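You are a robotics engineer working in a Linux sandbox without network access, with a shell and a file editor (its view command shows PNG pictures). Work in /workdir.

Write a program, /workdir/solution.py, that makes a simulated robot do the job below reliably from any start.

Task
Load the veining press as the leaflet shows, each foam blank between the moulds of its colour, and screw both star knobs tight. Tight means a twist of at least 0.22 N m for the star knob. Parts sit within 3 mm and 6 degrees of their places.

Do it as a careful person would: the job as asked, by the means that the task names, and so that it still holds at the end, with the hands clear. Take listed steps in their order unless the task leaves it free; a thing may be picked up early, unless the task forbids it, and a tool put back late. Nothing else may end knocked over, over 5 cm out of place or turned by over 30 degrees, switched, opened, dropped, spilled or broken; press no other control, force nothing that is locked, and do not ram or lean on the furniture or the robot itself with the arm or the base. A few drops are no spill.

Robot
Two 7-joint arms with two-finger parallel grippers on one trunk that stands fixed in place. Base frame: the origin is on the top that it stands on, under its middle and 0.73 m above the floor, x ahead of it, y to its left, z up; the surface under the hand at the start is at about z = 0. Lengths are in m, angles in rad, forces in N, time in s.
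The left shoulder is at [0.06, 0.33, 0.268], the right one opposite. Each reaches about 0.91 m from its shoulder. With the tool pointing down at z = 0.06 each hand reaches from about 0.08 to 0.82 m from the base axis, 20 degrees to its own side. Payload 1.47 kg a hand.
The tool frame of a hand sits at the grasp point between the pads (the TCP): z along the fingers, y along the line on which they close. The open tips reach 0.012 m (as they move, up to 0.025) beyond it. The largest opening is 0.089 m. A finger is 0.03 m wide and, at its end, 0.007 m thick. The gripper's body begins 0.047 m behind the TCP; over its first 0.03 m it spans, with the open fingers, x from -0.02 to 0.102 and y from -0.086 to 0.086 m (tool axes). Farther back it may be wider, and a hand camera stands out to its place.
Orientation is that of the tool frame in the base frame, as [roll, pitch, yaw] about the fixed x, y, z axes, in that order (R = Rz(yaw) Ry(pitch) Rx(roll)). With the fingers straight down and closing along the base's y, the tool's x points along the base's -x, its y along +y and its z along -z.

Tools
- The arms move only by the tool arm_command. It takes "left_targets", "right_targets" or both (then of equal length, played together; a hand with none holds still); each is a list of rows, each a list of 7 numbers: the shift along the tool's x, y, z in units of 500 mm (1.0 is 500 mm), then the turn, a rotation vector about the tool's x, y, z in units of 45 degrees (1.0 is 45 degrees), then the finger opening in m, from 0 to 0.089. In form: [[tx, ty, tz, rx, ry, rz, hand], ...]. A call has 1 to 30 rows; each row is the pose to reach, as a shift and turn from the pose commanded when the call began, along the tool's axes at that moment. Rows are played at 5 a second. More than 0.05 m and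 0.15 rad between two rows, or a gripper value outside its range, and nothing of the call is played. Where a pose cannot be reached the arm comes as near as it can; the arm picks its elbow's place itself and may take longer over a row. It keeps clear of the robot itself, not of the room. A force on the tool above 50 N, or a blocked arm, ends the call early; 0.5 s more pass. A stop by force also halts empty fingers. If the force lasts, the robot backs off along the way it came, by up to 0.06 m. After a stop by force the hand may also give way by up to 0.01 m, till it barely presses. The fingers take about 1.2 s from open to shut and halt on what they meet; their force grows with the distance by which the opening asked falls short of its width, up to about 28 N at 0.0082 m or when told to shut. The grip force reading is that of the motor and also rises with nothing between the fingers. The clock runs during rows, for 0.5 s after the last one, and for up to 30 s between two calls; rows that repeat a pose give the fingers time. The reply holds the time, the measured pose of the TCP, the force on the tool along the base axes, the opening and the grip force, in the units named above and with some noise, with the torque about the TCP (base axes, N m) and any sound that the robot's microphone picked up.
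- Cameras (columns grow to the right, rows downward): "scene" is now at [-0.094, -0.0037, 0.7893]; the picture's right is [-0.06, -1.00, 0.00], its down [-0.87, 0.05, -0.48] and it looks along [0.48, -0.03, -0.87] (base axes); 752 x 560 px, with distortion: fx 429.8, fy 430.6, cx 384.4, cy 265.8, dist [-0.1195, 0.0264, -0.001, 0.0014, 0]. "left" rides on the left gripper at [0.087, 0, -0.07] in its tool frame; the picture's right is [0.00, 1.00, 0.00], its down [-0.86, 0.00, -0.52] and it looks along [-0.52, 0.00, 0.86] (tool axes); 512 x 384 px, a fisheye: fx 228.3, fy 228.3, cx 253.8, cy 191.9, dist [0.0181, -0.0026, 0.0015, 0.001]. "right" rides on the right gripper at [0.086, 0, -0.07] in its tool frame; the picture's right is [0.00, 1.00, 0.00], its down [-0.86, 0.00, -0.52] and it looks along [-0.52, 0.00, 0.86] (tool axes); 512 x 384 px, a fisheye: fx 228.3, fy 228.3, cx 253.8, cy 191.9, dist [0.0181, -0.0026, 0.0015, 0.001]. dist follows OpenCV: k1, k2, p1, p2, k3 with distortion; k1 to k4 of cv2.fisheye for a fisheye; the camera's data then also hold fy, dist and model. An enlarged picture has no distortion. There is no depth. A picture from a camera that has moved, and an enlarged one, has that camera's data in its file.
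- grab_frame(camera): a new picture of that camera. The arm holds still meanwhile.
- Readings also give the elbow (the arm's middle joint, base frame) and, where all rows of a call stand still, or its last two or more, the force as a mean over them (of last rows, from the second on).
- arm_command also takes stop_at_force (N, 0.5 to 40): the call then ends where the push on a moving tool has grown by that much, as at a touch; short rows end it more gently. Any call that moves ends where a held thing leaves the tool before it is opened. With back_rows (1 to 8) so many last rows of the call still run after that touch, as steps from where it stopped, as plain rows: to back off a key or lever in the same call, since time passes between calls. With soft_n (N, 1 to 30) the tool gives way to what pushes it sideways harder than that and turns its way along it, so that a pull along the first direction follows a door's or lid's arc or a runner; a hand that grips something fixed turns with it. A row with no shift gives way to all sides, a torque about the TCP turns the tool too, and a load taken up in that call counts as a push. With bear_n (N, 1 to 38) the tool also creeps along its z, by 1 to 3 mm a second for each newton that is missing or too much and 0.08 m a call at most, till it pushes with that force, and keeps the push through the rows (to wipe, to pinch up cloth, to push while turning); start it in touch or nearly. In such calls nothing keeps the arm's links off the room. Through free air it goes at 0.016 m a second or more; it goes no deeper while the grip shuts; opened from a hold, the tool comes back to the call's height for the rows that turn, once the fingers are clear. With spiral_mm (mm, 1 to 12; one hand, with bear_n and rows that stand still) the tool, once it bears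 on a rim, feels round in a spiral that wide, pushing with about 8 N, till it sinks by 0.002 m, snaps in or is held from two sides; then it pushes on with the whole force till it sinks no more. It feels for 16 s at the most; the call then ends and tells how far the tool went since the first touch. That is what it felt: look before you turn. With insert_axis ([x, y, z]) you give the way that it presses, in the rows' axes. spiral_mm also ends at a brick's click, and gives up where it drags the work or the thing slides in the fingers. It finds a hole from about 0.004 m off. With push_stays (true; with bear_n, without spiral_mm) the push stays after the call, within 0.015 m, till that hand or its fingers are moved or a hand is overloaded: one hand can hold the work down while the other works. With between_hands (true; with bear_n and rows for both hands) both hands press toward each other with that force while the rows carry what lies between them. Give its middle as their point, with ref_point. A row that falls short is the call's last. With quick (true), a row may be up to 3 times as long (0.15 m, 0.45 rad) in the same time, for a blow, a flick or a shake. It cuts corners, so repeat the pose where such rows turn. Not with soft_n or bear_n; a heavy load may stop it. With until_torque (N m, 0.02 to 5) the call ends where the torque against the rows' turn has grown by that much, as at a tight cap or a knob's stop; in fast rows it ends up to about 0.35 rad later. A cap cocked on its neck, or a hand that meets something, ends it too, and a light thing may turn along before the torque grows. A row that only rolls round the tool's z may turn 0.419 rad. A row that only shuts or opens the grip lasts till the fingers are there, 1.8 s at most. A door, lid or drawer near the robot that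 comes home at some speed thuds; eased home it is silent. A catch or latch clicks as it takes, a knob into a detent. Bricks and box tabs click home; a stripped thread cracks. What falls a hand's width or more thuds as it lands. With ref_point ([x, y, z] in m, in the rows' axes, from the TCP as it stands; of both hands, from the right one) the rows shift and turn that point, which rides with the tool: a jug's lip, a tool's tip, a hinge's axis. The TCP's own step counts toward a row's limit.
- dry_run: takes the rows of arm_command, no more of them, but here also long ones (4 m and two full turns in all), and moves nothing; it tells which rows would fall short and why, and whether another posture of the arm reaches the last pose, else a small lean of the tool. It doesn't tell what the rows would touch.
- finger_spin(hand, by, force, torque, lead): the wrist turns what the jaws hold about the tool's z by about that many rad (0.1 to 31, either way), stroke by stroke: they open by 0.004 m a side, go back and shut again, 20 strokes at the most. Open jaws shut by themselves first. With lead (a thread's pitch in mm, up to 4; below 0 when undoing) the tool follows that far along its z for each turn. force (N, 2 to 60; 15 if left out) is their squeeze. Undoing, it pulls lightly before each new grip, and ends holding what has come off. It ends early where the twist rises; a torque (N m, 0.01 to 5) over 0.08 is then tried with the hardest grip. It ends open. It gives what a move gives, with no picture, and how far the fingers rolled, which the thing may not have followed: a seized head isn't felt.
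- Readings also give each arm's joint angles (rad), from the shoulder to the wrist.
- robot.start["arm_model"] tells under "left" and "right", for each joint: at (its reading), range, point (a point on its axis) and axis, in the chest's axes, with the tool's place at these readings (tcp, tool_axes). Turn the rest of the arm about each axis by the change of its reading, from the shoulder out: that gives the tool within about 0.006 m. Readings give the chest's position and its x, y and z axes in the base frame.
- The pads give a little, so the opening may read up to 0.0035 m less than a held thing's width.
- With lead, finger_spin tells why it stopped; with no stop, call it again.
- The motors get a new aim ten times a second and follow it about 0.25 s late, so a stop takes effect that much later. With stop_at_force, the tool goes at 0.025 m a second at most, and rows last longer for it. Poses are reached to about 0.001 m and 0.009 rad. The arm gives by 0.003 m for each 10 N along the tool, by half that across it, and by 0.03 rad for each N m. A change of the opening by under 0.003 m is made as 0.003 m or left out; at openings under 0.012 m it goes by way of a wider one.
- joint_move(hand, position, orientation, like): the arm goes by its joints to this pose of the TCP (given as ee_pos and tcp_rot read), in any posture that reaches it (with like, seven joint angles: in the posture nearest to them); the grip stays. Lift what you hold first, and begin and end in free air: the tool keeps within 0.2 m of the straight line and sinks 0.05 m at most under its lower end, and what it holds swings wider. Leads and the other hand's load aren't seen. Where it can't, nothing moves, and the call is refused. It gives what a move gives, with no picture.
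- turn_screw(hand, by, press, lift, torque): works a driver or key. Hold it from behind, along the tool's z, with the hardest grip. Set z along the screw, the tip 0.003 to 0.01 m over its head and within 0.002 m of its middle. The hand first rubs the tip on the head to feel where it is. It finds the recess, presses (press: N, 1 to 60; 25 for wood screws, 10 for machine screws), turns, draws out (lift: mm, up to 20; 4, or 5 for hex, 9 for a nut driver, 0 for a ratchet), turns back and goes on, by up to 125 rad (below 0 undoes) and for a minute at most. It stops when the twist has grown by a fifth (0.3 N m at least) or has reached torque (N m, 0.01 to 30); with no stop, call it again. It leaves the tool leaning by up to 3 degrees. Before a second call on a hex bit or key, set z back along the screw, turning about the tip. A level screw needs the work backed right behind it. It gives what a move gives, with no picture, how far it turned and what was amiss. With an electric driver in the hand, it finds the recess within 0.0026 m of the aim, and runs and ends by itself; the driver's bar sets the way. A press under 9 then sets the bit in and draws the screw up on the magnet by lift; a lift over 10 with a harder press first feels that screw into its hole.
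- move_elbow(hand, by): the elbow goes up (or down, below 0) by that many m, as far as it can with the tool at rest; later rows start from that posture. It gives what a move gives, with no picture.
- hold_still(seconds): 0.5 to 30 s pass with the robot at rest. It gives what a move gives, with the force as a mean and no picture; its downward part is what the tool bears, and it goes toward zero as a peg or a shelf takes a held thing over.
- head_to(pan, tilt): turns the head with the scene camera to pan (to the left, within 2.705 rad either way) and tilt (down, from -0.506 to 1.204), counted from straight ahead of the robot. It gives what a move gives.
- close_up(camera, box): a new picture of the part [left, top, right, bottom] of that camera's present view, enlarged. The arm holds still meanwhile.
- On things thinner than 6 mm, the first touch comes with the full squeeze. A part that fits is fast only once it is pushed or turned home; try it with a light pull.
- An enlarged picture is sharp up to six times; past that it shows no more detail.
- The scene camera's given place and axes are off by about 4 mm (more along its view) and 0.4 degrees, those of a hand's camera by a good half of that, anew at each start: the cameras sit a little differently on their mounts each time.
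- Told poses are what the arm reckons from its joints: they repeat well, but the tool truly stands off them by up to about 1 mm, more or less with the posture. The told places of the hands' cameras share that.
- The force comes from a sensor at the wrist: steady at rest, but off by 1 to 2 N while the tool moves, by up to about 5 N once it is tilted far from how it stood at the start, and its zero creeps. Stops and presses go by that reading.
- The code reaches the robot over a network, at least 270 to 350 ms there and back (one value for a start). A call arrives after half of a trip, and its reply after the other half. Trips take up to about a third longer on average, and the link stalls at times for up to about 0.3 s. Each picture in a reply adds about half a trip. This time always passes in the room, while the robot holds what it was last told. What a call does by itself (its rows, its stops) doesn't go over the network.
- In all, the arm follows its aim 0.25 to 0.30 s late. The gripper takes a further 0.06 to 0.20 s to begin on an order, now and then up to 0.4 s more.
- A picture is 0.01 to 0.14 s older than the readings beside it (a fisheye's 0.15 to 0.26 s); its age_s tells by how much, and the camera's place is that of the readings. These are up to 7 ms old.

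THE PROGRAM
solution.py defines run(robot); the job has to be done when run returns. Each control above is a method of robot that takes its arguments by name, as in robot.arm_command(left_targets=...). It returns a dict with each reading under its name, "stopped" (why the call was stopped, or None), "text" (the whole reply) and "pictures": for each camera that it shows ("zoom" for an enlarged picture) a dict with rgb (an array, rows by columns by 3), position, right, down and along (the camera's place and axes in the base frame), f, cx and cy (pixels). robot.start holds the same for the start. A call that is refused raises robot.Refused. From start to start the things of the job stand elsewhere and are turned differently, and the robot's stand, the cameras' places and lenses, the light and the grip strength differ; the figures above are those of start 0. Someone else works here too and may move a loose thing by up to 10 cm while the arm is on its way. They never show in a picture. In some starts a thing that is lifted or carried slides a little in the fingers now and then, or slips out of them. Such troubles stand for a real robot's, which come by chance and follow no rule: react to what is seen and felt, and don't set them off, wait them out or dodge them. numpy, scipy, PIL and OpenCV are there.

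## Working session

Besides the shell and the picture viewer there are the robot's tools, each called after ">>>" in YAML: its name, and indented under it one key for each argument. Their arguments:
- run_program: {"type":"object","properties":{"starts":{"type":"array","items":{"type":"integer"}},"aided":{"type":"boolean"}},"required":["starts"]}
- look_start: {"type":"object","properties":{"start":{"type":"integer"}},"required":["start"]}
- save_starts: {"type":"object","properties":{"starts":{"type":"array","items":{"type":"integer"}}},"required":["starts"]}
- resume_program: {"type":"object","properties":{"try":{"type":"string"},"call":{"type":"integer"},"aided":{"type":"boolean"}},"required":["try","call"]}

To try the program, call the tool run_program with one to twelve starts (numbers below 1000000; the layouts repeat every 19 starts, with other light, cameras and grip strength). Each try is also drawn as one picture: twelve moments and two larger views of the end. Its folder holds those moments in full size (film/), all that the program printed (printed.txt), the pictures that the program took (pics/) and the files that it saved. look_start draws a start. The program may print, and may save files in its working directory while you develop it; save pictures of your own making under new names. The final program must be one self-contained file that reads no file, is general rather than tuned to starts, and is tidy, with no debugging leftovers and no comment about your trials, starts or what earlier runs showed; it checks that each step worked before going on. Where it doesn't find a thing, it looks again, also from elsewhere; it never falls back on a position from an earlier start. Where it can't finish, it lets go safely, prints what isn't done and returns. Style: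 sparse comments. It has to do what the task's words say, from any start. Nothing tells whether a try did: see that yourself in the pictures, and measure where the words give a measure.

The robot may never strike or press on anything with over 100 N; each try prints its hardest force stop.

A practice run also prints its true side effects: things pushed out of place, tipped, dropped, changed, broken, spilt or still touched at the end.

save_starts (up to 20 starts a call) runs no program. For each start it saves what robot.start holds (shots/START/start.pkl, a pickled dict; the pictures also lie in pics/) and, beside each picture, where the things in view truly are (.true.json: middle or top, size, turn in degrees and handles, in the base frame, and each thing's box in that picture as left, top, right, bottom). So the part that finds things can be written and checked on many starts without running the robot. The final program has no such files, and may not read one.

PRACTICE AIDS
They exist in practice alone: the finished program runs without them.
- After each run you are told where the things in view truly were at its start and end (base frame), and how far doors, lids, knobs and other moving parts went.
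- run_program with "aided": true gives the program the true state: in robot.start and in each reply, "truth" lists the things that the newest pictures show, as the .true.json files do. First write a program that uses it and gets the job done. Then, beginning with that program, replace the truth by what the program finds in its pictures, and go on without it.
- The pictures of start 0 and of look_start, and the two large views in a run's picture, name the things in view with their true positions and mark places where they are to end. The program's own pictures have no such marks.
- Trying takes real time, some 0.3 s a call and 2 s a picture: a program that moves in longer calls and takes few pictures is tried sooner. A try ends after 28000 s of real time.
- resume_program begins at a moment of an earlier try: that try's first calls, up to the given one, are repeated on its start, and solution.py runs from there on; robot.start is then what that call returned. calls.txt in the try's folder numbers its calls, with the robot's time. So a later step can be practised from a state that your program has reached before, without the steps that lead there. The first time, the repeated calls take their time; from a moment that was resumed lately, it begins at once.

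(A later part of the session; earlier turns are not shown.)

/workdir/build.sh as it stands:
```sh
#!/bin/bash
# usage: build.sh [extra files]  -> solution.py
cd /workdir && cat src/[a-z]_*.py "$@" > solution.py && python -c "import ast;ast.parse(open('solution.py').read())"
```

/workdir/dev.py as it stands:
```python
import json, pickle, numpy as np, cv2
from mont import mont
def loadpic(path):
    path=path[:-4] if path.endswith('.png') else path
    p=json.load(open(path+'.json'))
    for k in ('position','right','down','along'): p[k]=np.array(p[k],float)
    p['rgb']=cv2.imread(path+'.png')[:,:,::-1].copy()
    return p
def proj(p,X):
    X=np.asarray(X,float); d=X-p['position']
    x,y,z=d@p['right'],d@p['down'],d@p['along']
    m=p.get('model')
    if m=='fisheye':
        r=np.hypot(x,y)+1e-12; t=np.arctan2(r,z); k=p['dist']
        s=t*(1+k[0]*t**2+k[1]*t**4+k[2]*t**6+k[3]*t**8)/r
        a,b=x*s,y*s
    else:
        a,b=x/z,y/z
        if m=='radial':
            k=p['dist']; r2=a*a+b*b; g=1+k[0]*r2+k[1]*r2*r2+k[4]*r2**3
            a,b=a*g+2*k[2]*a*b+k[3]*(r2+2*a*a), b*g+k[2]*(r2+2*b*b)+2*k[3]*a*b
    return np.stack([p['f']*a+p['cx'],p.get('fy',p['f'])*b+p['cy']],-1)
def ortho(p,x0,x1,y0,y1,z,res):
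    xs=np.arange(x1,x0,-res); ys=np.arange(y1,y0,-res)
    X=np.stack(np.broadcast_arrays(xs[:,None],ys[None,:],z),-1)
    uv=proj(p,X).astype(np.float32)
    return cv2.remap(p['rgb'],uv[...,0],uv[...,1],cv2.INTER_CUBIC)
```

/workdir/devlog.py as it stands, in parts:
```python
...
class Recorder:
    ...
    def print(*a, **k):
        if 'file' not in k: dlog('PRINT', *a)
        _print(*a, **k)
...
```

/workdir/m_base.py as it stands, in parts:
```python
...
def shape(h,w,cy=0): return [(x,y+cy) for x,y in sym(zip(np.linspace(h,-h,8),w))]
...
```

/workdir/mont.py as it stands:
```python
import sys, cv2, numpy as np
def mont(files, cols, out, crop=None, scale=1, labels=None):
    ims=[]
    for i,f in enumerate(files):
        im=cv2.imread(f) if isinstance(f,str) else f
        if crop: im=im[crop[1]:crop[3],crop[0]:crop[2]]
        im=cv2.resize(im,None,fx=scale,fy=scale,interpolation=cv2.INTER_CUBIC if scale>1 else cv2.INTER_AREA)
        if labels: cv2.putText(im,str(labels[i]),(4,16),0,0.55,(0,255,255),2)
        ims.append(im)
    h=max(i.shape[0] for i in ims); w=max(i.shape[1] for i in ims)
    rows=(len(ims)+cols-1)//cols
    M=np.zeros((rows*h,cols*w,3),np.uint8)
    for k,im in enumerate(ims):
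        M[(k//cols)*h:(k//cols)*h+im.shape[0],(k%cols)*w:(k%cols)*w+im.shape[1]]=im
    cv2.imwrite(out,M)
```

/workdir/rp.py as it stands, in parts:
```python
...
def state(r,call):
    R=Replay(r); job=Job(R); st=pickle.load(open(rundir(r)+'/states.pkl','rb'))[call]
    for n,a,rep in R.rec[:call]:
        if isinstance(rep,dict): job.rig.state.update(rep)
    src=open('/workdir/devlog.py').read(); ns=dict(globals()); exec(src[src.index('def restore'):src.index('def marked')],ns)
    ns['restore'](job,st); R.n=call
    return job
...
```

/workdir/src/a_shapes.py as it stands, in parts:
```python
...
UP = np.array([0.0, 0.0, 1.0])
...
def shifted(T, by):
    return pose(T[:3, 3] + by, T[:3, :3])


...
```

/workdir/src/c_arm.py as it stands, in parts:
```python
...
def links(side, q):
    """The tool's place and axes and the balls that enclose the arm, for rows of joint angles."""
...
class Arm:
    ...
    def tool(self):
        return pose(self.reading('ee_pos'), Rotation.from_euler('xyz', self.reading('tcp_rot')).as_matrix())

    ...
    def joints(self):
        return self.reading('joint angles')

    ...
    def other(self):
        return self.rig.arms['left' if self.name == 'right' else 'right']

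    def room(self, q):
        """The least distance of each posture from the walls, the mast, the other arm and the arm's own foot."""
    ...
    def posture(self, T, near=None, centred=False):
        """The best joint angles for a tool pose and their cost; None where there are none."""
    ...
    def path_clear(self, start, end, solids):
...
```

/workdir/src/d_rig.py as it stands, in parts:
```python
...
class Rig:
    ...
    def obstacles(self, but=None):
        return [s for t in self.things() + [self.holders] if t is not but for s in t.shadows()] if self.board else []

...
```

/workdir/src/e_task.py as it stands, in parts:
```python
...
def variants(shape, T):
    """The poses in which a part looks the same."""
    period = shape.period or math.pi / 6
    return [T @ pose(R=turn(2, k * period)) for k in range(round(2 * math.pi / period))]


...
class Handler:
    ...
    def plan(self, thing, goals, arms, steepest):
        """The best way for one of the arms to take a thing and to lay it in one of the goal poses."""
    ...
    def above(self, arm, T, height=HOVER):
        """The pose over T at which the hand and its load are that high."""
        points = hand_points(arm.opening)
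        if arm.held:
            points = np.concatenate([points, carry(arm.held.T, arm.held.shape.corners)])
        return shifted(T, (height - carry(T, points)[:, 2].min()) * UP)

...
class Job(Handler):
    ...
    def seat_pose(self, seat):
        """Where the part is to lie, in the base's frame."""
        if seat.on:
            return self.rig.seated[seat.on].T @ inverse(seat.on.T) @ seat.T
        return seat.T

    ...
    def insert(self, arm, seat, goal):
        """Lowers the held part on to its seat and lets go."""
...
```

```bash
cd /workdir && cat src/b_vision.py
```

```text
# ---------------------------------------------------------------- pictures

class Shot:
    """An enlarged picture, with its camera and the solids that stand in its view."""

    def __init__(self, picture, correction=None, cast=(0, 0), blockers=()):
        self.rgb = np.asarray(picture['rgb'], np.float32)
        self.size = np.array(self.rgb.shape[1::-1])
        u, _, v = np.linalg.svd(np.array([picture[k] for k in ('right', 'down', 'along')], float).T)
        self.told = pose(picture['position'], u @ v)
        self.camera = self.told if correction is None else correction @ self.told
        self.f, self.centre = picture['f'], np.array([picture['cx'], picture['cy']])
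        self.cast, self.blockers = np.array(cast), list(blockers)
        self.blurs = {}

    @property
    def eye(self):
        return self.camera[:3, 3]

    def project(self, points):
        local = (points - self.eye) @ self.camera[:3, :3]
        return self.f * local[..., :2] / np.maximum(local[..., 2:], 1e-3) + self.centre

    def pixel(self, point):
        return max((point - self.eye) @ self.camera[:3, 2], 0.01) / self.f

    def ground(self, uv, z):
        uv = np.asarray(uv, float)
        ray = np.concatenate([(uv - self.centre) / self.f, np.ones(uv.shape[:-1] + (1,))], -1) @ self.camera[:3, :3].T
        return self.eye + ray * (z - self.eye[2]) / np.minimum(ray[..., 2:], -1e-3)

    def inside(self, uv, border=3):
        return ((uv > border) & (uv < self.size - 1 - border)).all(-1)

    def blurred(self, level):
        if level not in self.blurs:
            image = cv2.GaussianBlur(self.rgb, (0, 0), 0.8 * level)
            self.blurs[level] = image, float(np.median(norm(image[::4, level:] - image[::4, :-level])))
        return self.blurs[level]

    def chroma(self, rgb):
        light = np.log(rgb + 2)
        return light[..., [0, 2]] - light[..., 1:2] - self.cast

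    def clear(self, points, solids):
        seen = self.inside(self.project(points))
        for solid in solids:
            if seen.any():
                seen[seen] = ~solid.hides(self.eye, points[seen])
        return seen


def facing(shot, shape, T, about=None):
    """The edge points that face the camera (all, or about so many), their directions and weights."""
    eye = carry(inverse(T), shot.eye)
    view = eye - shape.points
    first, second = (view * shape.faces).sum(1) > 0, (view * shape.others).sum(1) > 0
    weight = np.where(first & second, shape.creases, first ^ second)
    keep = np.flatnonzero(weight > 0)
    if about:
        keep = keep[::max(1, len(keep) // about)]
    else:
        for solid in shape.solids:
            keep = keep[~solid.hides(eye, shape.points[keep])]
    return shape.points[keep], shape.tangents[keep], weight[keep]


def directions(shot, points, tangents):
    uv = shot.project(points)
    along = shot.project(points + tangents * 1e-4) - uv
    return uv, along / (norm(along)[:, None] + 1e-12)


class Trace:
    """The picture's edges within reach of a shape's edges."""

    def __init__(self, shot, shape, T, reach, others=()):
        self.shot = shot
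        self.pixel = shot.pixel(carry(T, shape.middle))
        points, tangents, weight = facing(shot, shape, T)
        seen = shot.clear(carry(T, points), shot.blockers + list(others))
        self.share = weight[seen].sum() / max(weight.sum(), 1e-9)
        self.points, self.weight = points[seen], weight[seen]
        if not seen.any():
            return
        self.uv, along = directions(shot, carry(T, self.points), tangents[seen] @ T[:3, :3].T)
        self.normals = along[:, ::-1] * (1, -1)
        self.reach = max(reach / self.pixel, 2.5)
        level = int(np.clip(self.reach / 6, 1, 4))
        image, noise = shot.blurred(level)
        n = math.ceil(2 * self.reach / level) + 2
        steps = np.arange(-n, n + 1) * level / 2
        profile = 0
        for side in np.linspace(-1, 1, 5) * np.clip(0.6 * MM / self.pixel, 1.5, 5):
            at = (self.uv + side * along)[:, None] + self.normals[:, None] * steps[:, None]
            profile = profile + cv2.remap(image, at.astype(np.float32), None, cv2.INTER_LINEAR,
                                          borderMode=cv2.BORDER_REPLICATE) / 5
        slope = norm(profile[:, 2:] - profile[:, :-2])
        a, b, c = slope[:, :-2], slope[:, 1:-1], slope[:, 2:]
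        floor = 0.8 + 1.3 * noise
        self.offsets = steps[2:-2] + level / 4 * (a - c) / np.minimum(a - 2 * b + c, -1e-6)
        padded = np.pad(slope, ((0, 0), (5, 5)))
        sharp = b > 1.35 * np.minimum(padded[:, :-12], padded[:, 12:])
        self.strength = ((b > a) & (b >= c) & (b > floor) & sharp) * b / (b + 3 * floor)
        self.strength *= (b / (b.max(1, keepdims=True) + 1e-9)) ** 0.3

    def match(self, T, spread):
        """Each point's distance (pixels) from the edge that suits it best, and that edge's strength."""
        moved = ((self.shot.project(carry(T, self.points)) - self.uv) * self.normals).sum(1)
        gaps = self.offsets - moved[:, None]
        best = np.arange(len(gaps)), np.argmax(self.strength * np.exp(-0.5 * (gaps / spread) ** 2), 1)
        return gaps[best], self.strength[best]


def refine(shots, shape, T, slack, reach=3 * MM, others=(), axes=np.eye(3)):
    """Fits a pose to the edges; slack is how far it may stray along and about the axes.

    Returns the pose, the share of the edges in view that were found, and the share in view.
    """
    start, centre = T, carry(T, shape.middle)
    prior = np.diag(1 / np.asarray(slack, float) ** 2)
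    x = np.zeros(6)

    def placed(x):
        R = spin(axes @ x[3:])
        return pose(centre + axes @ x[:3] + R @ (start[:3, 3] - centre), R @ start[:3, :3])

    for stage in (reach, reach / 2, min(reach / 4, 0.7 * MM)):
        traces = [Trace(shot, shape, T, stage, others) for shot in shots]
        share = max(t.share for t in traces)
        traces = [t for t in traces if len(t.points) >= 8]
        if not traces:
            return T, 0.0, share
        for shrink in (0.6, 0.45, 0.35, 0.25):
            H, g = prior.copy(), -prior @ x
            for t in traces:
                spread = t.reach * shrink
                gaps, strength = t.match(T, spread)
                points = carry(T, t.points)
                uv = t.shot.project(points)
                pull = np.stack([((t.shot.project(points + d * 1e-5) - uv) * t.normals).sum(1) / 1e-5
                                 for d in np.eye(3)], 1)
                J = np.hstack([pull @ axes, np.cross(points - carry(T, shape.middle), pull) @ axes])
                w = t.weight * strength / (1 + (gaps / spread) ** 2) ** 2 / (0.5 + (0.25 * MM / t.pixel) ** 2 + spread ** 2)
                H += J.T @ (J * w[:, None])
                g += J.T @ (gaps * w)
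            x = x + np.linalg.solve(H, g)
            T = placed(x)
    found = total = 0
    for t in traces:
        tolerance = max(1.0, 0.45 * MM / t.pixel)
        gaps, strength = t.match(T, tolerance)
        found += t.weight @ ((strength > 0) / (1 + (gaps / tolerance) ** 4))
        total += t.weight.sum()
    return T, found / total, share


def colours(shot, shape, T, others=()):
    """The chroma of each of the shape's patches in view: as seen, and as drawn."""
    pairs = []
    for colour, points in shape.paints:
        if T[2, 2] < 0.5:
            points = (points - shape.middle) * (0.8, 0.8, 0.4) + shape.middle
            colour = shape.paints[0][0]
        points = carry(T, points)
        points = points[shot.clear(points, shot.blockers + list(others))]
        if len(points) >= 4:
            uv = shot.project(points).round().astype(int)
            pairs.append((np.median(shot.chroma(shot.blurred(1)[0][uv[:, 1], uv[:, 0]]), 0), np.array(COLOURS[colour])))
    return pairs


def colour_miss(shot, shape, T, others=()):
    """How far the patches' colours are from the drawing's, with allowance for gloss."""
    return max((norm(seen - drawn * np.clip(seen @ drawn / (drawn @ drawn), 0.55, 1.2))
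                for seen, drawn in colours(shot, shape, T, others)), default=1.0)


def colour_cast(shot, shape, T):
    return next((seen - drawn for seen, drawn in colours(shot, shape, T)), 0)


def veins(shot, points):
    """How strongly thin dark lines show between these points, against the picture's grain."""
    light = shot.blurred(1)[0].mean(2)
    dips = cv2.GaussianBlur(light, (0, 0), 1.2 * MM / shot.pixel(points.mean(0))) - light
    mask = np.zeros(light.shape, np.uint8)
    cv2.fillConvexPoly(mask, cv2.convexHull(shot.project(points).round().astype(np.int32)), 1)
    if mask.sum() < 200:
        return np.inf
    low, middle, high = np.percentile(dips[mask > 0], (1, 50, 99))
    return (high + low - 2 * middle) / np.median(light[mask > 0])


def search(shot, shape, poses, span):
    """Slides each pose level by up to span; returns the best few, by how the edges' directions agree."""
    centre = carry(poses[0], shape.middle)
    pixel = shot.pixel(centre)
    scale = max(shape.grain / pixel, 1.0)
    slide = math.ceil(span / pixel / scale)
    half = math.ceil(1.4 * shape.radius / pixel / scale)
    origin = shot.project(centre)
    grid = np.arange(-half - slide, half + slide + 1) * scale
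    at = (origin + np.stack(np.meshgrid(grid, grid), -1)).astype(np.float32)
    image, noise = shot.blurred(max(1, round(scale)))
    crop = cv2.remap(image, at, None, cv2.INTER_LINEAR, borderMode=cv2.BORDER_REPLICATE)
    gx, gy = (cv2.Sobel(crop, -1, *d) / 8 for d in ((1, 0), (0, 1)))
    xx, yy, xy = (gx * gx).sum(2), (gy * gy).sum(2), (gx * gy).sum(2)
    field = np.dstack([xx - yy, 2 * xy]) / (xx + yy + (2.5 + 2 * noise) ** 2)[..., None]
    field = cv2.GaussianBlur(field * shot.inside(at)[..., None], (0, 0), 0.9)
    windows = sliding_window_view(field, (2 * slide + 1,) * 2, (0, 1))
    results = []
    for T in poses:
        points, tangents, weight = facing(shot, shape, T, 70)
        uv, along = directions(shot, carry(T, points), tangents @ T[:3, :3].T)
        u, v = np.clip(((uv - origin) / scale).round().astype(int) + half, 0, 2 * half).T
        wanted = np.stack([along[:, 1] ** 2 - along[:, 0] ** 2, -2 * along[:, 0] * along[:, 1]], 1)
        wanted *= weight[:, None] / weight.sum()
        score = np.tensordot(wanted.astype(np.float32), windows[v, u], 2)
        j, i = np.unravel_index(score.argmax(), score.shape)
        middle = carry(T, shape.middle)
        found = shot.ground(shot.project(middle) + (np.array([i, j]) - slide) * scale, middle[2])
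        results.append((float(score[j, i]), shifted(T, found - middle)))
    results.sort(key=lambda r: -r[0])
    best = []
    for score, T in results:
        if score > 0.75 * results[0][0] and all(norm(spin_of(T[:3, :3] @ B[:3, :3].T)) > 0.3 for _, B in best):
            best.append((score, T))
    return best[:3]


def likeness(shot, shape, points):
    """How well the picture's colour at these places suits the shape."""
    uv = shot.project(points)
    inside = shot.inside(uv)
    rgb = cv2.remap(shot.blurred(1)[0], uv.astype(np.float32), None, cv2.INTER_LINEAR)
    first = shape.paints[0][0]
    width = 0.09 if first in ('white', 'board') else 0.17
    like = np.max([np.exp(-0.5 * (norm(shot.chroma(rgb) - COLOURS[c]) / width) ** 2) for c, _ in shape.paints], 0)
    if first in ('white', 'board') and inside.any():
        light = rgb.mean(2)
        dark, bright = np.percentile(light[inside], (10, 99))
        like *= (light > dark + 0.3 * (bright - dark)) == (first == 'white')
    return like * inside


def search_span(shape):
    return max(0.016, 0.22 * shape.size[1])


def lying(shape, middle, R):
    """The pose of a shape with its middle at that place."""
    return pose(middle - R @ shape.middle, R)


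def standing(shape, R):
    """How high the middle of a shape that is turned so is over the floor."""
    return -((shape.corners - shape.middle) @ R[2]).min()


def rest_poses(shot, shape, seed, floor, thorough):
    """Lists of poses in which a part may lie there; thorough ones have it fallen over or leaning."""
    for R in shape.rests:
        upright, flat = R[2, 2] > 0.5, abs(R[2, 2]) > 0.5
        if (flat and not upright and shape.flip) or not (upright or thorough or shape.flip):
            continue
        period = shape.period if flat else 2 * math.pi
        n = max(1, math.ceil(period * shape.radius / (4.5 * shape.grain)))
        leans = [np.zeros(3)]
        if thorough and flat:
            most = 0.36 if shape.radius > 0.1 else 0.75
            leans += [*lift(circle(most / 2.2, n=8), 0), *lift(circle(most, n=12), 0)]
        poses = []
        for lean, k in itertools.product(leans, range(n)):
            turned = spin(lean) @ turn(2, period * (k / n - 0.5)) @ R
            poses.append(lying(shape, shot.ground(shot.project(seed), floor + standing(shape, turned)), turned))
        yield poses[:n]
        if poses[n:]:
            yield poses[n:]


def judge(shot, shape, T, others=()):
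    """Refines a guess; returns its merit (0 where it is not this shape) and its pose."""
    near = norm(T[:3, 3] - shot.eye) < 0.45
    tilt = 0.15 if near or shape.name == 'bar' or 0.1 < abs(T[2, 2]) < 0.99 else 0.03
    slack = [0.01, 0.01, 0.008 if near else 0.002, tilt, tilt, 0.2]
    T, found, share = refine([shot], shape, T, slack, max(3 * MM, 4 * shape.grain), others)
    if shape.name == 'bar':
        T, found, share = refine([shot], shape, T, slack, 4 * shape.grain, others)
    sunk = carry(T, shape.corners)[:, 2].min() < -0.005
    if share < 0.55 or found < 0.72 or sunk or colour_miss(shot, shape, T, others) > 0.23:
        return 0.0, T
    return found * (0.8 + 0.2 * share), T


def track(shot, thing, span=0.014, others=()):
    """Finds a thing again near its last place; returns the merit and the pose."""
    shape, best = thing.shape, judge(shot, thing.shape, thing.T, others)
    if best[0] < 0.9:
        turns = np.arange(-3, 4) * 4 * shape.grain / shape.radius
        poses = [lying(shape, thing.middle, turn(2, a) @ thing.T[:3, :3]) for a in turns]
        for _, T in search(shot, shape, poses, span)[:2]:
            best = max(best, judge(shot, shape, T, others), key=lambda r: r[0])
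    return best


def examine(shot, shape, seed, floors, others=(), thorough=False):
    """The best pose of a shape near a place, and its merit; an upright one goes before others that fit as well."""
    results = [(0.0, None)]
    for floor in floors:
        for poses in rest_poses(shot, shape, seed, floor, thorough):
            for score, T in search(shot, shape, poses, search_span(shape)):
                if score > 0.4:
                    merit, T = judge(shot, shape, T, others)
                    odd = thorough and T[2, 2] < 0.9
                    results.append((merit * min(1, 0.65 + 0.55 * score) - 0.04 * odd, T))
            if max(r[0] for r in results) > 0.95:
                break
    return max(results, key=lambda r: r[0])


def seeds(shot, shape, zone, taken, floor, dim=0.0):
    """The places in the zone that have the shape's colour, best first; things taken are dimmed."""
    low, high = zone
    cell, level = 3 * shape.grain, floor + min(shape.size[2] / 2, 0.016 if shape.radius < 0.1 else 0.006)
    xs, ys = np.arange(low[0], high[0], cell), np.arange(low[1], high[1], cell)
    points = np.stack(np.broadcast_arrays(xs[:, None], ys[None], level), -1)
    like = likeness(shot, shape, points)
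    untried, free, done = np.ones_like(like), np.ones_like(like), 0
    while True:
        for solid in taken[done:]:
            corners = shot.ground(shot.project(solid.corners), level)[:, :2]
            corners = ((corners - low) / cell)[:, ::-1].clip(-1e4, 1e4).round().astype(np.int32)
            cv2.fillConvexPoly(free, cv2.convexHull(corners), dim)
        done = len(taken)
        heat = cv2.GaussianBlur(like * free, (0, 0), max(shape.size[:2]) / 4 / cell, borderType=cv2.BORDER_CONSTANT)
        i, j = np.unravel_index((heat * untried).argmax(), heat.shape)
        if heat[i, j] * untried[i, j] < (0.15 if dim else 0.25) * min(shape.size[:2]) / max(shape.size[:2]):
            return
        cv2.circle(untried, (int(j), int(i)), round(search_span(shape) / cell), 0, -1)
        yield points[i, j]


def detect(shot, shape, zone, taken, floor=0.009):
    """All that look like this shape in the zone, beside the solids taken, as (merit, thing)."""
    found, taken = [], list(taken)
    for seed in itertools.islice(seeds(shot, shape, zone, taken, floor), 30):
        merit, T = examine(shot, shape, seed, [floor])
        if merit > 0.72:
            found.append((merit, Thing(shape, T)))
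            if merit > 0.85:
                taken += found[-1][1].solids()
    return found
```

```bash
cd /workdir && cat devlog.py mkresume.py lg.sh rp.py ed.py; ls runs
```

```text
# ---- development logging
import pickle, time, traceback, functools, base64
np.set_printoptions(precision=2, suppress=True, linewidth=200)
LOG = open('dev.txt', 'w')
REC = []
NOW = [0, 0.0]
def dlog(*a):
    print(f'{NOW[0]:4d} {NOW[1]:6.1f}', *a, file=LOG, flush=True)
def dsc(T): return f'{T[:3,3]*1000} r{spin_of(T[:3,:3])*1000}'
def wrapm(cls, name, after):
    f = getattr(cls, name)
    @functools.wraps(f)
    def g(self, *a, **k):
        r = f(self, *a, **k)
        try: after(self, r, *a, **k)
        except Exception as e: dlog('logerr', name, repr(e))
        return r
    setattr(cls, name, g)
class Recorder:
    def __init__(s, robot): s.robot = robot; s.start = robot.start; s.Refused = robot.Refused
    def __getattr__(s, name):
        def f(**k):
            NOW[0] += 1
            try: r = getattr(s.robot, name)(**k)
            except s.Refused as e:
                REC.append((name, k, str(e))); dlog('REFUSED', name, e); raise
            NOW[1] = r.get('time_s', NOW[1])
            REC.append((name, k, {**r, 'pictures': {c: {a: b for a, b in p.items() if a != 'rgb'} for c, p in r.get('pictures', {}).items()}}))
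            if name != 'close_up':
                for h in ('left', 'right'):
                    if k.get('hand') == h or h + '_targets' in k:
                        o = {a: b for a, b in k.items() if a not in ('hand', 'position', 'orientation', 'like') and 'targets' not in a}
                        dlog('  .', name[:5], h[0], len(k.get(h + '_targets', [])) or '', o or '', np.array(r[h + '_ee_pos']) * 1000, 'q', np.array(r[h + '_joint angles']), 'F', r[h + '_wrist_force'], 'Mz', r[h + '_moment'][2], 'w', r[h + '_gripper_width'], r[h + '_finger_force'], (r['stopped'] or '')[:110])
            return r
        return f
wrapm(Rig, 'gather', lambda s, r, *a, **k: dlog('gather', a[1:] if len(a) > 1 and len(a[1]) < 5 else '', 'missing', [n for n in PARTS if s.missing(n) > 0]))
wrapm(Rig, 'survey', lambda s, r: [dlog('thing', t.shape.name, dsc(t.T)) for t in [s.board] + s.things()] + [dlog('casts', s.casts, 'scene', s.scene_correction[:3, 3] * 1000)])
wrapm(Rig, 'calibrate', lambda s, r, arm: dlog('calib', arm.name, r.x * 1000, 'med', np.percentile(abs(r.fun), (50, 90)), dsc(s.base.T)))
wrapm(Rig, 'inspect', lambda s, r, arm, t: dlog('inspect', t.shape.name, r, dsc(t.T)))
wrapm(Rig, 'measure_base', lambda s, r, *a, **k: dlog('base', dsc(s.base.T)))
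wrapm(Handler, 'pick', lambda s, p, *a, **k: dlog('picked', p.thing.shape.name, p.arm.name, 'cost', round(p.cost, 2), 'lean', round(lean(p.thing.T @ p.grasp.T), 2), 'open', round(p.opening, 4), 'hold', dsc(p.arm.held.T)))
wrapm(Handler, 'measure_hold', lambda s, r, arm: dlog('hold', round(r, 2), dsc(inverse(pose(R=DOWN)) @ arm.held.T)))
wrapm(Job, 'view_seat', lambda s, r, arm, seat: dlog('SEAT', seat.name, None if r is None else dsc(inverse(s.seat_pose(seat)) @ r)))
wrapm(Handler, 'shift', lambda s, r, t: dlog('SHIFT', t.shape.name, r))
wrapm(Rig, 'scrutinize', lambda s, r, shot, shape, *a: dlog('scrutinize', shape.name, round(r[0], 2), r[1] is not None and dsc(r[1])))
_veins = veins
def veins(*a):
    v = _veins(*a); dlog('veins', round(v, 4)); return v
wrapm(Arm, 'move', lambda s, r, T, **k: dlog('    miss', (s.tool[:3, 3] - T[:3, 3]) * 1000, spin_of(s.tool[:3, :3] @ T[:3, :3].T) * 1000))
STATES = {}
def dump(job):
    r = job.rig; seats = job.seats
    tt = lambda t: (t.shape.name, t.T.copy()) if t else None
    STATES[NOW[0]] = dict(board=tt(r.board), base=tt(r.base), loose=[tt(t) for t in r.loose], seated={seats.index(s): tt(t) for s, t in r.seated.items()},
        casts=dict(r.casts), scene=r.scene_correction, arms={n: (a.correction, a.aim, a.opening, tt(a.held), a.held_width) for n, a in r.arms.items()})
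def restore(job, st):
    r = job.rig; seats = job.seats
    tt = lambda t: Thing(SHAPES[t[0]], t[1]) if t else None
    r.board, r.base, r.loose = tt(st['board']), tt(st['base']), [tt(t) for t in st['loose']]
    r.seated = {seats[i]: tt(t) for i, t in st['seated'].items()}
    r.casts, r.scene_correction = st['casts'], st['scene']
    for n, a in r.arms.items():
        a.correction, a.aim, a.opening, h, a.held_width = st['arms'][n]; a.held = tt(h)
def marked(cls, name):
    f = getattr(cls, name)
    def g(self, *a, **k):
        dump(self); dlog('MARK', name, *[getattr(x, 'name', '') for x in a]); return f(self, *a, **k)
    setattr(cls, name, g)
for _n in ('fill', 'screw', 'tighten', 'regroup'):
    if hasattr(Job, _n): marked(Job, _n)
RESUME = None
_init = Job.__init__
def init(self, robot):
    if RESUME:
        start, st, call = pickle.loads(base64.b64decode(RESUME))
        for p in start['pictures'].values(): p['rgb'] = np.zeros(p['rgb'], np.uint8)
        now = robot.start; robot.start = start; NOW[0] = call
    _init(self, robot)
    if RESUME:
        self.rig.state.update(now); restore(self, st)
    JOBS.append(self)
JOBS = []
Job.__init__ = init
_print = print
_run = run
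def run(robot):
    global print
    def print(*a, **k):
        if 'file' not in k: dlog('PRINT', *a)
        _print(*a, **k)
    t0 = time.process_time()
    try: _run(Recorder(robot))
    except Exception:
        print(traceback.format_exc()[-1500:])
    finally:
        if JOBS: dump(JOBS[0])
        pickle.dump((JOBS[0].rig.robot.start, REC), open('rec.pkl', 'wb')); pickle.dump(STATES, open('states.pkl', 'wb'))
        _print('calls', NOW[0], 'time', NOW[1], 'cpu', round(time.process_time() - t0))
import sys,pickle,base64,glob
d=glob.glob(f'runs/{sys.argv[1]}*')[0]; call=int(sys.argv[2])
start=pickle.load(open(d+'/rec.pkl','rb'))[0]; st=pickle.load(open(d+'/states.pkl','rb'))[call]
start=dict(start); start['pictures']={c:{**p,'rgb':p['rgb'].shape} for c,p in start['pictures'].items()}
open('resume.py','w').write('RESUME = '+repr(base64.b64encode(pickle.dumps((start,st,call),2)).decode())+'\n')
#!/bin/bash
# lg.sh RUN [from-call to-call]: short log, or the full one in a range of calls
f=/workdir/runs/${1%%_*}_start${1##*_}/dev.txt
if [ -z "$2" ]; then grep -v '^ *[0-9]* *[0-9.]* *\(\. \|miss\|base \|gather\|thing\|MARK\|casts\)' $f | sed 's/  */ /g' | cut -c1-150
else awk -v a=$2 -v b=$3 '$1>=a && $1<=b' $f | grep -v ' miss ' | sed 's/stop_at_force/saf/; s/  */ /g; s/stopped in row//' | cut -c1-${4:-190}; fi
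"""offline helpers: load a try's record and pictures"""
from tv import *
import pickle,os
def rundir(r): a,b=r.split('_'); return f'/workdir/runs/{a}_start{b}'
def load(r):
    d=rundir(r); start,rec=pickle.load(open(d+'/rec.pkl','rb'))
    zs=sorted(glob.glob(d+'/pics/*_zoom.png'),key=lambda p:int(os.path.basename(p).split('_')[0])); k=0; files={}
    for i,(n,a,rep) in enumerate(rec):
        if n=='close_up' and isinstance(rep,dict): files[i+1]=zs[k]; k+=1
    return start,rec,files
class Refused(Exception): pass
class End(BaseException): pass
class Replay:
    Refused=Refused
    def __init__(s,r,upto=10**9):
        s.start,s.rec,s.files=load(r); s.n=0; s.upto=upto
    def __getattr__(s,name):
        def f(**k):
            if s.n>=min(len(s.rec),s.upto): raise End
            n,a,rep=s.rec[s.n]; s.n+=1
            if n!=name: print('DIVERGED at',s.n,n,name); raise End
            if isinstance(rep,str): raise Refused(rep)
            if n=='close_up': rep['pictures']['zoom']['rgb']=cv2.imread(s.files[s.n])[:,:,::-1].copy()
            return rep
        return f
def pics(r,calls,cols=3,size=420,out='/tmp/o.png'):
    _,_,files=load(r); ims=[]
    for c in calls:
        if c in files:
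            im=cv2.imread(files[c]); im=cv2.resize(im,(size,size*im.shape[0]//im.shape[1]),interpolation=cv2.INTER_AREA); im=cv2.copyMakeBorder(im,0,size-im.shape[0],0,0,0)
            cv2.putText(im,str(c),(4,18),0,0.6,(0,255,255),2); ims.append(im)
    tile(ims,cols,out)
def tile(ims,cols=3,out='/tmp/o.png'):
    ims=ims+[np.zeros_like(ims[0])]*(-len(ims)%cols)
    cv2.imwrite(out,np.vstack([np.hstack(ims[i:i+cols]) for i in range(0,len(ims),cols)]))
def state(r,call):
    R=Replay(r); job=Job(R); st=pickle.load(open(rundir(r)+'/states.pkl','rb'))[call]
    for n,a,rep in R.rec[:call]:
        if isinstance(rep,dict): job.rig.state.update(rep)
    src=open('/workdir/devlog.py').read(); ns=dict(globals()); exec(src[src.index('def restore'):src.index('def marked')],ns)
    ns['restore'](job,st); R.n=call
    return job
if __name__=='__main__':
    cs=[]
    for a in sys.argv[2:]:
        cs+=list(range(int(a.split('-')[0]),int(a.split('-')[-1])+1))
    pics(sys.argv[1],cs)
def sub(path, pairs):
    path='/workdir/'+path; s=open(path).read()
    for a,b in pairs:
        assert s.count(a)==1,(path,a,s.count(a))
        s=s.replace(a,b)
    open(path,'w').write(s)
def between(path,a,b,new):
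    path='/workdir/'+path; s=open(path).read(); assert s.count(a)==1,a
    i=s.index(a); j=s.index(b,i+1) if b else len(s)
    open(path,'w').write(s[:i]+new+s[j:])
002_start0
003_start1
004_start1
005_start1
006_start1
007_start1
008_start1
008_start13
008_start3
008_start7
009_start1
009_start13
009_start3
009_start7
```

```bash
cd /workdir && for s in 1 3 7 13; do echo == $s; grep MARK runs/009_start$s/dev.txt | sed 's/  */ /g' | tr '\n' ';' | cut -c1-1200; echo; done; ./lg.sh 009_7 385 400 200
```

```text
== 1
 31 74.9 MARK fill lower leaf mould; 55 111.6 MARK fill lower petal mould; 69 136.9 MARK regroup ; 70 138.9 MARK fill lower petal mould; 73 140.2 MARK fill leaf blank; 96 174.2 MARK fill petal blank; 119 208.8 MARK fill upper leaf mould; 142 243.5 MARK fill upper petal mould; 165 278.3 MARK fill sleeve; 184 314.0 MARK fill sleeve; 214 381.2 MARK fill bar; 231 412.5 MARK fill washer; 235 417.9 MARK regroup ; 236 420.4 MARK fill washer; 239 425.5 MARK regroup ; 239 425.5 MARK fill washer; 251 449.8 MARK regroup ; 252 452.1 MARK fill washer; 285 504.3 MARK fill washer; 296 526.4 MARK regroup ; 297 528.7 MARK fill washer; 332 578.3 MARK fill knob; 340 595.0 MARK regroup ; 341 597.3 MARK fill knob; 348 609.8 MARK regroup ; 349 612.1 MARK fill knob; 356 624.8 MARK regroup ; 357 627.1 MARK fill knob; 364 644.4 MARK regroup ; 365 646.7 MARK fill knob; 372 663.0 MARK regroup ; 373 665.3 MARK fill knob; 380 678.3 MARK regroup ; 381 680.7 MARK fill knob; 388 693.8 MARK regroup ; 389 696.1 MARK fill knob; 396 708.9 MARK regroup ; 397 711.2 MARK fill knob; 411 735.0 MARK regroup ; 412 737.3 MARK fill knob; 419 750.2 MARK regroup ; 420 752.5 MARK fill knob; 427 765.5 MARK regroup ; 428 767.8 MAR

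== 3
 28 70.9 MARK fill lower leaf mould; 51 106.4 MARK fill lower petal mould; 80 149.3 MARK fill leaf blank; 103 183.0 MARK fill petal blank; 126 215.5 MARK fill upper leaf mould; 149 250.6 MARK fill upper petal mould; 172 285.3 MARK fill sleeve; 180 314.8 MARK regroup ; 180 314.8 MARK fill sleeve; 183 319.9 MARK fill sleeve; 198 347.1 MARK regroup ; 198 347.1 MARK fill sleeve; 203 351.2 MARK fill sleeve; 231 401.3 MARK fill sleeve; 256 447.7 MARK fill bar; 273 478.6 MARK fill washer; 305 543.1 MARK fill washer; 312 556.4 MARK regroup ; 312 556.4 MARK fill washer; 320 572.0 MARK regroup ; 321 574.2 MARK fill washer; 331 588.1 MARK regroup ; 331 588.1 MARK fill washer; 342 607.9 MARK regroup ; 343 610.2 MARK fill washer; 353 624.0 MARK regroup ; 353 624.0 MARK fill washer; 364 646.1 MARK regroup ; 365 648.4 MARK fill washer; 394 692.8 MARK fill knob; 402 710.4 MARK regroup ; 403 712.7 MARK fill knob; 410 725.4 MARK regroup ; 411 727.7 MARK fill knob; 418 743.9 MARK regroup ; 419 746.2 MARK fill knob; 426 759.2 MARK regroup ; 427 761.4 MARK fill knob; 434 774.3 MARK regroup ; 435 776.6 MARK fill knob; 442 789.7 MARK regroup ; 443 792.0 MARK fill knob; 450 805.4 MARK regroup ; 451 807.6 

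== 7
 31 72.9 MARK fill lower leaf mould; 55 109.5 MARK fill lower petal mould; 78 144.7 MARK fill leaf blank; 101 177.8 MARK fill petal blank; 124 209.2 MARK fill upper leaf mould; 147 246.4 MARK fill upper petal mould; 170 279.4 MARK fill sleeve; 205 342.4 MARK fill sleeve; 232 387.9 MARK fill bar; 249 419.5 MARK fill washer; 253 424.3 MARK regroup ; 254 426.4 MARK fill washer; 257 430.1 MARK regroup ; 257 430.1 MARK fill washer; 272 459.1 MARK regroup ; 273 461.3 MARK fill washer; 302 506.1 MARK regroup ; 302 506.1 MARK fill washer; 312 517.6 MARK fill washer; 316 522.8 MARK regroup ; 316 522.8 MARK fill washer; 328 546.3 MARK regroup ; 329 548.5 MARK fill washer; 358 592.5 MARK fill washer; 358 592.5 MARK regroup ; 358 592.5 MARK fill washer; 361 598.6 MARK fill washer; 392 641.6 MARK fill knob; 392 641.6 MARK regroup ; 392 641.6 MARK fill knob; 392 641.6 MARK regroup ; 392 641.6 MARK fill knob; 392 641.6 MARK regroup ; 392 641.6 MARK fill knob; 392 641.6 MARK regroup ; 392 641.6 MARK fill knob; 392 641.6 MARK regroup ; 392 641.6 MARK fill knob; 392 641.6 MARK regroup ; 392 641.6 MARK fill knob; 392 641.6 MARK regroup ; 392 641.6 MARK fill knob; 392 641.6 MARK regroup ; 392 641.6 MA

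== 13
 28 69.4 MARK fill lower leaf mould; 51 103.0 MARK fill lower petal mould; 59 118.4 MARK regroup ; 60 120.4 MARK fill lower petal mould; 63 125.1 MARK regroup ; 63 125.1 MARK fill lower petal mould; 85 159.9 MARK fill leaf blank; 108 192.9 MARK fill petal blank; 131 226.5 MARK fill upper leaf mould; 154 261.1 MARK fill upper petal mould; 177 294.5 MARK fill sleeve; 203 339.9 MARK fill sleeve; 226 381.9 MARK fill bar; 243 415.7 MARK fill washer; 250 426.6 MARK regroup ; 250 426.6 MARK fill washer; 253 432.2 MARK regroup ; 253 432.2 MARK fill washer; 261 449.4 MARK regroup ; 262 451.6 MARK fill washer; 266 455.2 MARK regroup ; 266 455.2 MARK fill washer; 274 472.4 MARK regroup ; 275 474.6 MARK fill washer; 279 479.1 MARK regroup ; 279 479.1 MARK fill washer; 287 497.3 MARK regroup ; 288 499.6 MARK fill washer; 328 558.6 MARK fill washer; 328 558.6 MARK regroup ; 328 558.6 MARK fill washer; 330 562.6 MARK fill washer; 337 571.6 MARK regroup ; 337 571.6 MARK fill washer; 337 571.6 MARK regroup ; 337 571.6 MARK fill washer; 339 574.2 MARK fill washer; 345 583.7 MARK regroup ; 345 583.7 MARK fill washer; 345 583.7 MARK regroup ; 345 583.7 MARK fill washer; 347 586.5 MARK fill washer; 378

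 385 630.5 base [331.61 -0.01 6. ] r[0. 0. 4.51]
 386 633.0 . arm_c l 1 [332.1 -95.8 133.6] q [ 1. 0.23 0.01 2.05 -0.01 0.86 2.06] F [-0.3, 0.2, -0.2] Mz 0.02 w 0.0235 28.3 
 387 636.4 . arm_c l 10 {'saf': 4} [332.2 -96.6 106.6] q [ 1. 0.27 0.01 2.07 -0.01 0.79 2.06] F [-0.6, -2.1, 1.0] Mz 0.01 w 0.0235 27.8 
 388 638.7 . arm_c l 6 {'saf': 5} [332.1 -96.7 88.9] q [ 0.99 0.3 0.01 2.09 -0.01 0.74 2.06] F [-0.1, -3.1, 0.8] Mz 0.01 w 0.0235 28.3 
 389 640.0 . arm_c l 1 [332.1 -95.5 87.8] q [ 0.99 0.3 0.01 2.09 -0.01 0.74 2.06] F [-0.1, -0.3, 0.9] Mz 0.01 w 0.0307 0.0 
 390 641.6 . arm_c l 4 [331.9 -95.6 137.3] q [ 0.99 0.21 0.01 2.05 -0.01 0.87 2.06] F [0.1, 0.0, 0.2] Mz 0.02 w 0.0307 0.0 
 392 641.6 base [331.62 -0.39 5.95] r[0. 0. 4.82]
 392 641.6 SEAT washer [-0.71 -0.14 -1.46] r[18.22 -3.92 -1.41]
 392 641.6 MARK fill knob
 392 641.6 PRINT placing the knob: there is no clear way
 392 641.6 MARK regroup 
 392 641.6 MARK fill knob
 392 641.6 PRINT placing the knob: there is no clear way
 392 641.6 MARK regroup 
 392 641.6 MARK fill knob
 392 641.6 PRINT placing the knob: there is no clear way
 392 641.6 MARK regroup 
 392 641.6 MARK fill knob
 392 641.6 PRINT placing the knob: there is no clear way
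 392 641.6 MARK regroup 
 392 641.6 MARK fill knob
 392 641.6 PRINT placing the knob: there is no clear way
 392 641.6 MARK regroup 
 392 641.6 MARK fill knob
 392 641.6 PRINT placing the knob: there is no clear way
 392 641.6 MARK regroup 
 392 641.6 MARK fill knob
 392 641.6 PRINT placing the knob: there is no clear way
 392 641.6 MARK regroup 
 392 641.6 MARK fill knob
 392 641.6 PRINT placing the knob: there is no clear way
 392 641.6 MARK regroup 
 392 641.6 MARK fill knob
 392 641.6 PRINT placing the knob: there is no clear way
 392 641.6 MARK regroup 
 392 641.6 MARK fill knob
 392 641.6 PRINT placing the knob: there is no clear way
 392 641.6 MARK regroup 
 392 641.6 MARK fill knob
 392 641.6 PRINT placing the knob: there is no clear way
 392 641.6 MARK regroup 
 392 641.6 MARK fill knob
 392 641.6 PRINT placing the knob: there is no clear way
 392 641.6 PRINT Not done: placing the knob
```

```bash
cd /workdir && cat tv.py | head -30; ./build.sh devlog.py; cat > /tmp/a.py <<'E'
import sys; sys.path.insert(0,'/workdir')
from rp import *
job=state('009_7',392); rig=job.rig
seat=job.seats[-2]
for t in rig.loose: print(t.shape.name,t.T[:3,3].round(3))
raised = shifted(rig.base.T @ job.seat_pose(seat), 0.002 * UP)
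for t in rig.loose:
  for arm in rig.arms.values():
    p=job.plan(t, variants(seat.shape, raised), [arm], 0.55)
    if p:
        print(arm.name,round(p.cost,2),p.joints.round(2),arm.joints, arm.tool[:3,3], arm.other.tool[:3,3])
        T=job.above(arm,t.T@p.grasp.T); g=arm.posture(T,p.joints)[0]
        q=arm.joints+np.linspace(0,1,12)[:,None]*(g-arm.joints)
        print(arm.room(q).round(3), arm.path_clear(arm.joints,g,rig.obstacles()))
        print(links(arm.side,q)[0].round(3).T)
E
python /tmp/a.py
```

```text
import glob,json,time,sys
exec(''.join(open(f).read() for f in sorted(glob.glob('/workdir/src/[a-z]_*.py'))))
from dev import loadpic
from mont import mont
np.set_printoptions(precision=2,suppress=True,linewidth=200)
def draw(shot,things,s=1,im=None,others=()):
    if im is None: im=cv2.resize(np.clip(shot.rgb[:,:,::-1]*1.3,0,255).astype(np.uint8),None,fx=s,fy=s,interpolation=cv2.INTER_CUBIC)
    for t in things:
        P,_,w=facing(shot,t.shape,t.T); P=carry(t.T,P); ok=shot.clear(P,shot.blockers+list(others))
        for u,k in zip((shot.project(P)+0.5)*s-0.5,ok):
            if abs(u).max()<5000: cv2.circle(im,tuple(np.round(u*16).astype(int)),12,(0,255,255) if k else (0,0,255),-1,cv2.LINE_AA,4)
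    return im
def desc(T): return f'{T[:3,3]*1000} yaw {np.degrees(yaw_of(T)):.1f} up {np.round(T[:3,2]*1000)}'
def drawfit(shot,shape,T,s=2,others=(),im=None):
    if im is None: im=cv2.resize(np.clip(shot.rgb[:,:,::-1]*1.4,0,255).astype(np.uint8),None,fx=s,fy=s,interpolation=cv2.INTER_CUBIC)
    t=Trace(shot,shape,T,0.7*MM,others)
    if len(t.points)<1: return im
    tol=max(1.0,0.45*MM/t.pixel); g,st=t.match(T,tol)
    for u,gg,ss in zip((t.uv+0.5)*s-0.5,g,st):
        c=(0,0,255) if (ss==0 or abs(gg)>tol) else ((0,255,0) if abs(gg)<tol/2.5 else (0,255,255))
        cv2.circle(im,tuple(np.round(u*16).astype(int)),20,c,-1,cv2.LINE_AA,4)
    return im
knob [ 0.29 -0.34  0.01]
knob [ 0.39 -0.34  0.01]
left 1.64 [ 1.23  1.12  0.02  0.86 -0.01  1.17  0.2 ] [ 0.99  0.21  0.01  2.05 -0.01  0.87  2.06] [ 0.33 -0.1   0.14] [ 0.37 -0.42  0.3 ]
[0.14 0.13 0.12 0.11 0.09 0.06 0.04 0.03 0.01 0.01 0.01 0.02] False
[[ 0.33  0.34  0.34  0.34  0.34  0.34  0.33  0.33  0.32  0.31  0.3   0.29]
 [-0.1  -0.12 -0.15 -0.18 -0.21 -0.23 -0.26 -0.28 -0.29 -0.31 -0.33 -0.34]
 [ 0.14  0.14  0.15  0.15  0.15  0.15  0.15  0.15  0.15  0.15  0.14  0.14]]
left 7.81 [0.92 1.03 0.13 1.13 0.47 0.81 1.72] [ 0.99  0.21  0.01  2.05 -0.01  0.87  2.06] [ 0.33 -0.1   0.14] [ 0.37 -0.42  0.3 ]
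[0.14 0.14 0.13 0.13 0.12 0.11 0.09 0.07 0.06 0.05 0.04 0.03] True
[[ 0.33  0.34  0.35  0.35  0.36  0.36  0.37  0.37  0.38  0.38  0.39  0.39]
 [-0.1  -0.12 -0.14 -0.17 -0.19 -0.21 -0.24 -0.26 -0.28 -0.3  -0.31 -0.33]
 [ 0.14  0.14  0.14  0.14  0.14  0.14  0.14  0.14  0.14  0.14  0.14  0.14]]
```

```bash
cd /workdir && grep -n -B6 -A3 'above 50\|50 N' runs/009_start7/dev.txt | sed 's/  */ /g; s/q \[[^]]*\]//' | cut -c1-220 | head -30; for s in 1 3 7 13; do grep -h 'hold ' runs/009_start$s/dev.txt | grep -v picked | awk '{print $4}' | tr '\n' ' '; echo; done
```

```text
381- 281 471.6 . arm_c r 1 [ 288.1 -251. 120.8]  F [0.2, -0.2, 0.4] Mz 0.02 w 0.0375 0.1 
382- 281 471.6 miss [-0.5 -0.52 -0.38] [-5.01 0.25 -3.48]
383- 282 477.2 . arm_c r 12 {'stop_at_force': 4} [ 289.1 -250.3 29.9]  F [-0.2, -1.3, 7.1] Mz 0.04 w 0.038 0.7 
384- 282 477.2 miss [0.5 0.18 1.88] [-3.01 0.31 -3.48]
385- 283 478.3 . arm_c r 1 [ 288.9 -250.4 29.9]  F [0.4, -0.6, 4.2] Mz 0.02 w 0.0375 0.1 
386- 283 478.3 miss [0.3 0.08 0.78] [-3.05 1.5 -3.49]
387: 284 480.1 . arm_c r 1 [ 288.9 -250.2 34.8]  F [2.5, 0.0, 3.4] Mz 0.01 w 0.0235 28.4 stopped in row 1 (right hand): the force on the tool passed its limit at 50 N (the readings are from after the
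388- 285 482.4 . arm_c r 7 [ 287.8 -249.9 137. ]  F [-0.2, -0.1, 0.0] Mz 0.01 w 0.0235 28.2 
389- 285 482.4 miss [-1.1 0.3 -3.81] [-5.03 0.86 2. ]
390- 285 482.4 picked washer right cost 2.17 lean 0.0 open 0.038 hold [ 0.32 0.3 28.81] r[ 2214.64 -2226.81 -2.87]
0.98 0.99 0.98 0.96 0.91 1.0 0.98 0.99 1.0 1.0 0.99 0.98 1.0 1.0 1.0 0.99 0.99 1.0 1.0 1.0 
0.98 0.95 0.99 0.96 0.95 0.96 0.98 1.0 1.0 1.0 0.97 0.95 0.88 0.99 0.99 0.98 1.0 1.0 1.0 1.0 1.0 1.0 
0.85 0.88 0.89 0.89 0.95 0.97 0.99 1.0 1.0 1.0 0.94 0.94 1.0 1.0 1.0 0.97 1.0 0.62 1.0 0.99 0.99 0.99 0.99 
0.94 0.94 0.95 0.91 0.96 0.96 0.99 0.98 0.99 0.99 1.0 0.97 0.88 0.95 0.83 0.98 1.0 1.0 1.0 1.0 1.0 
```

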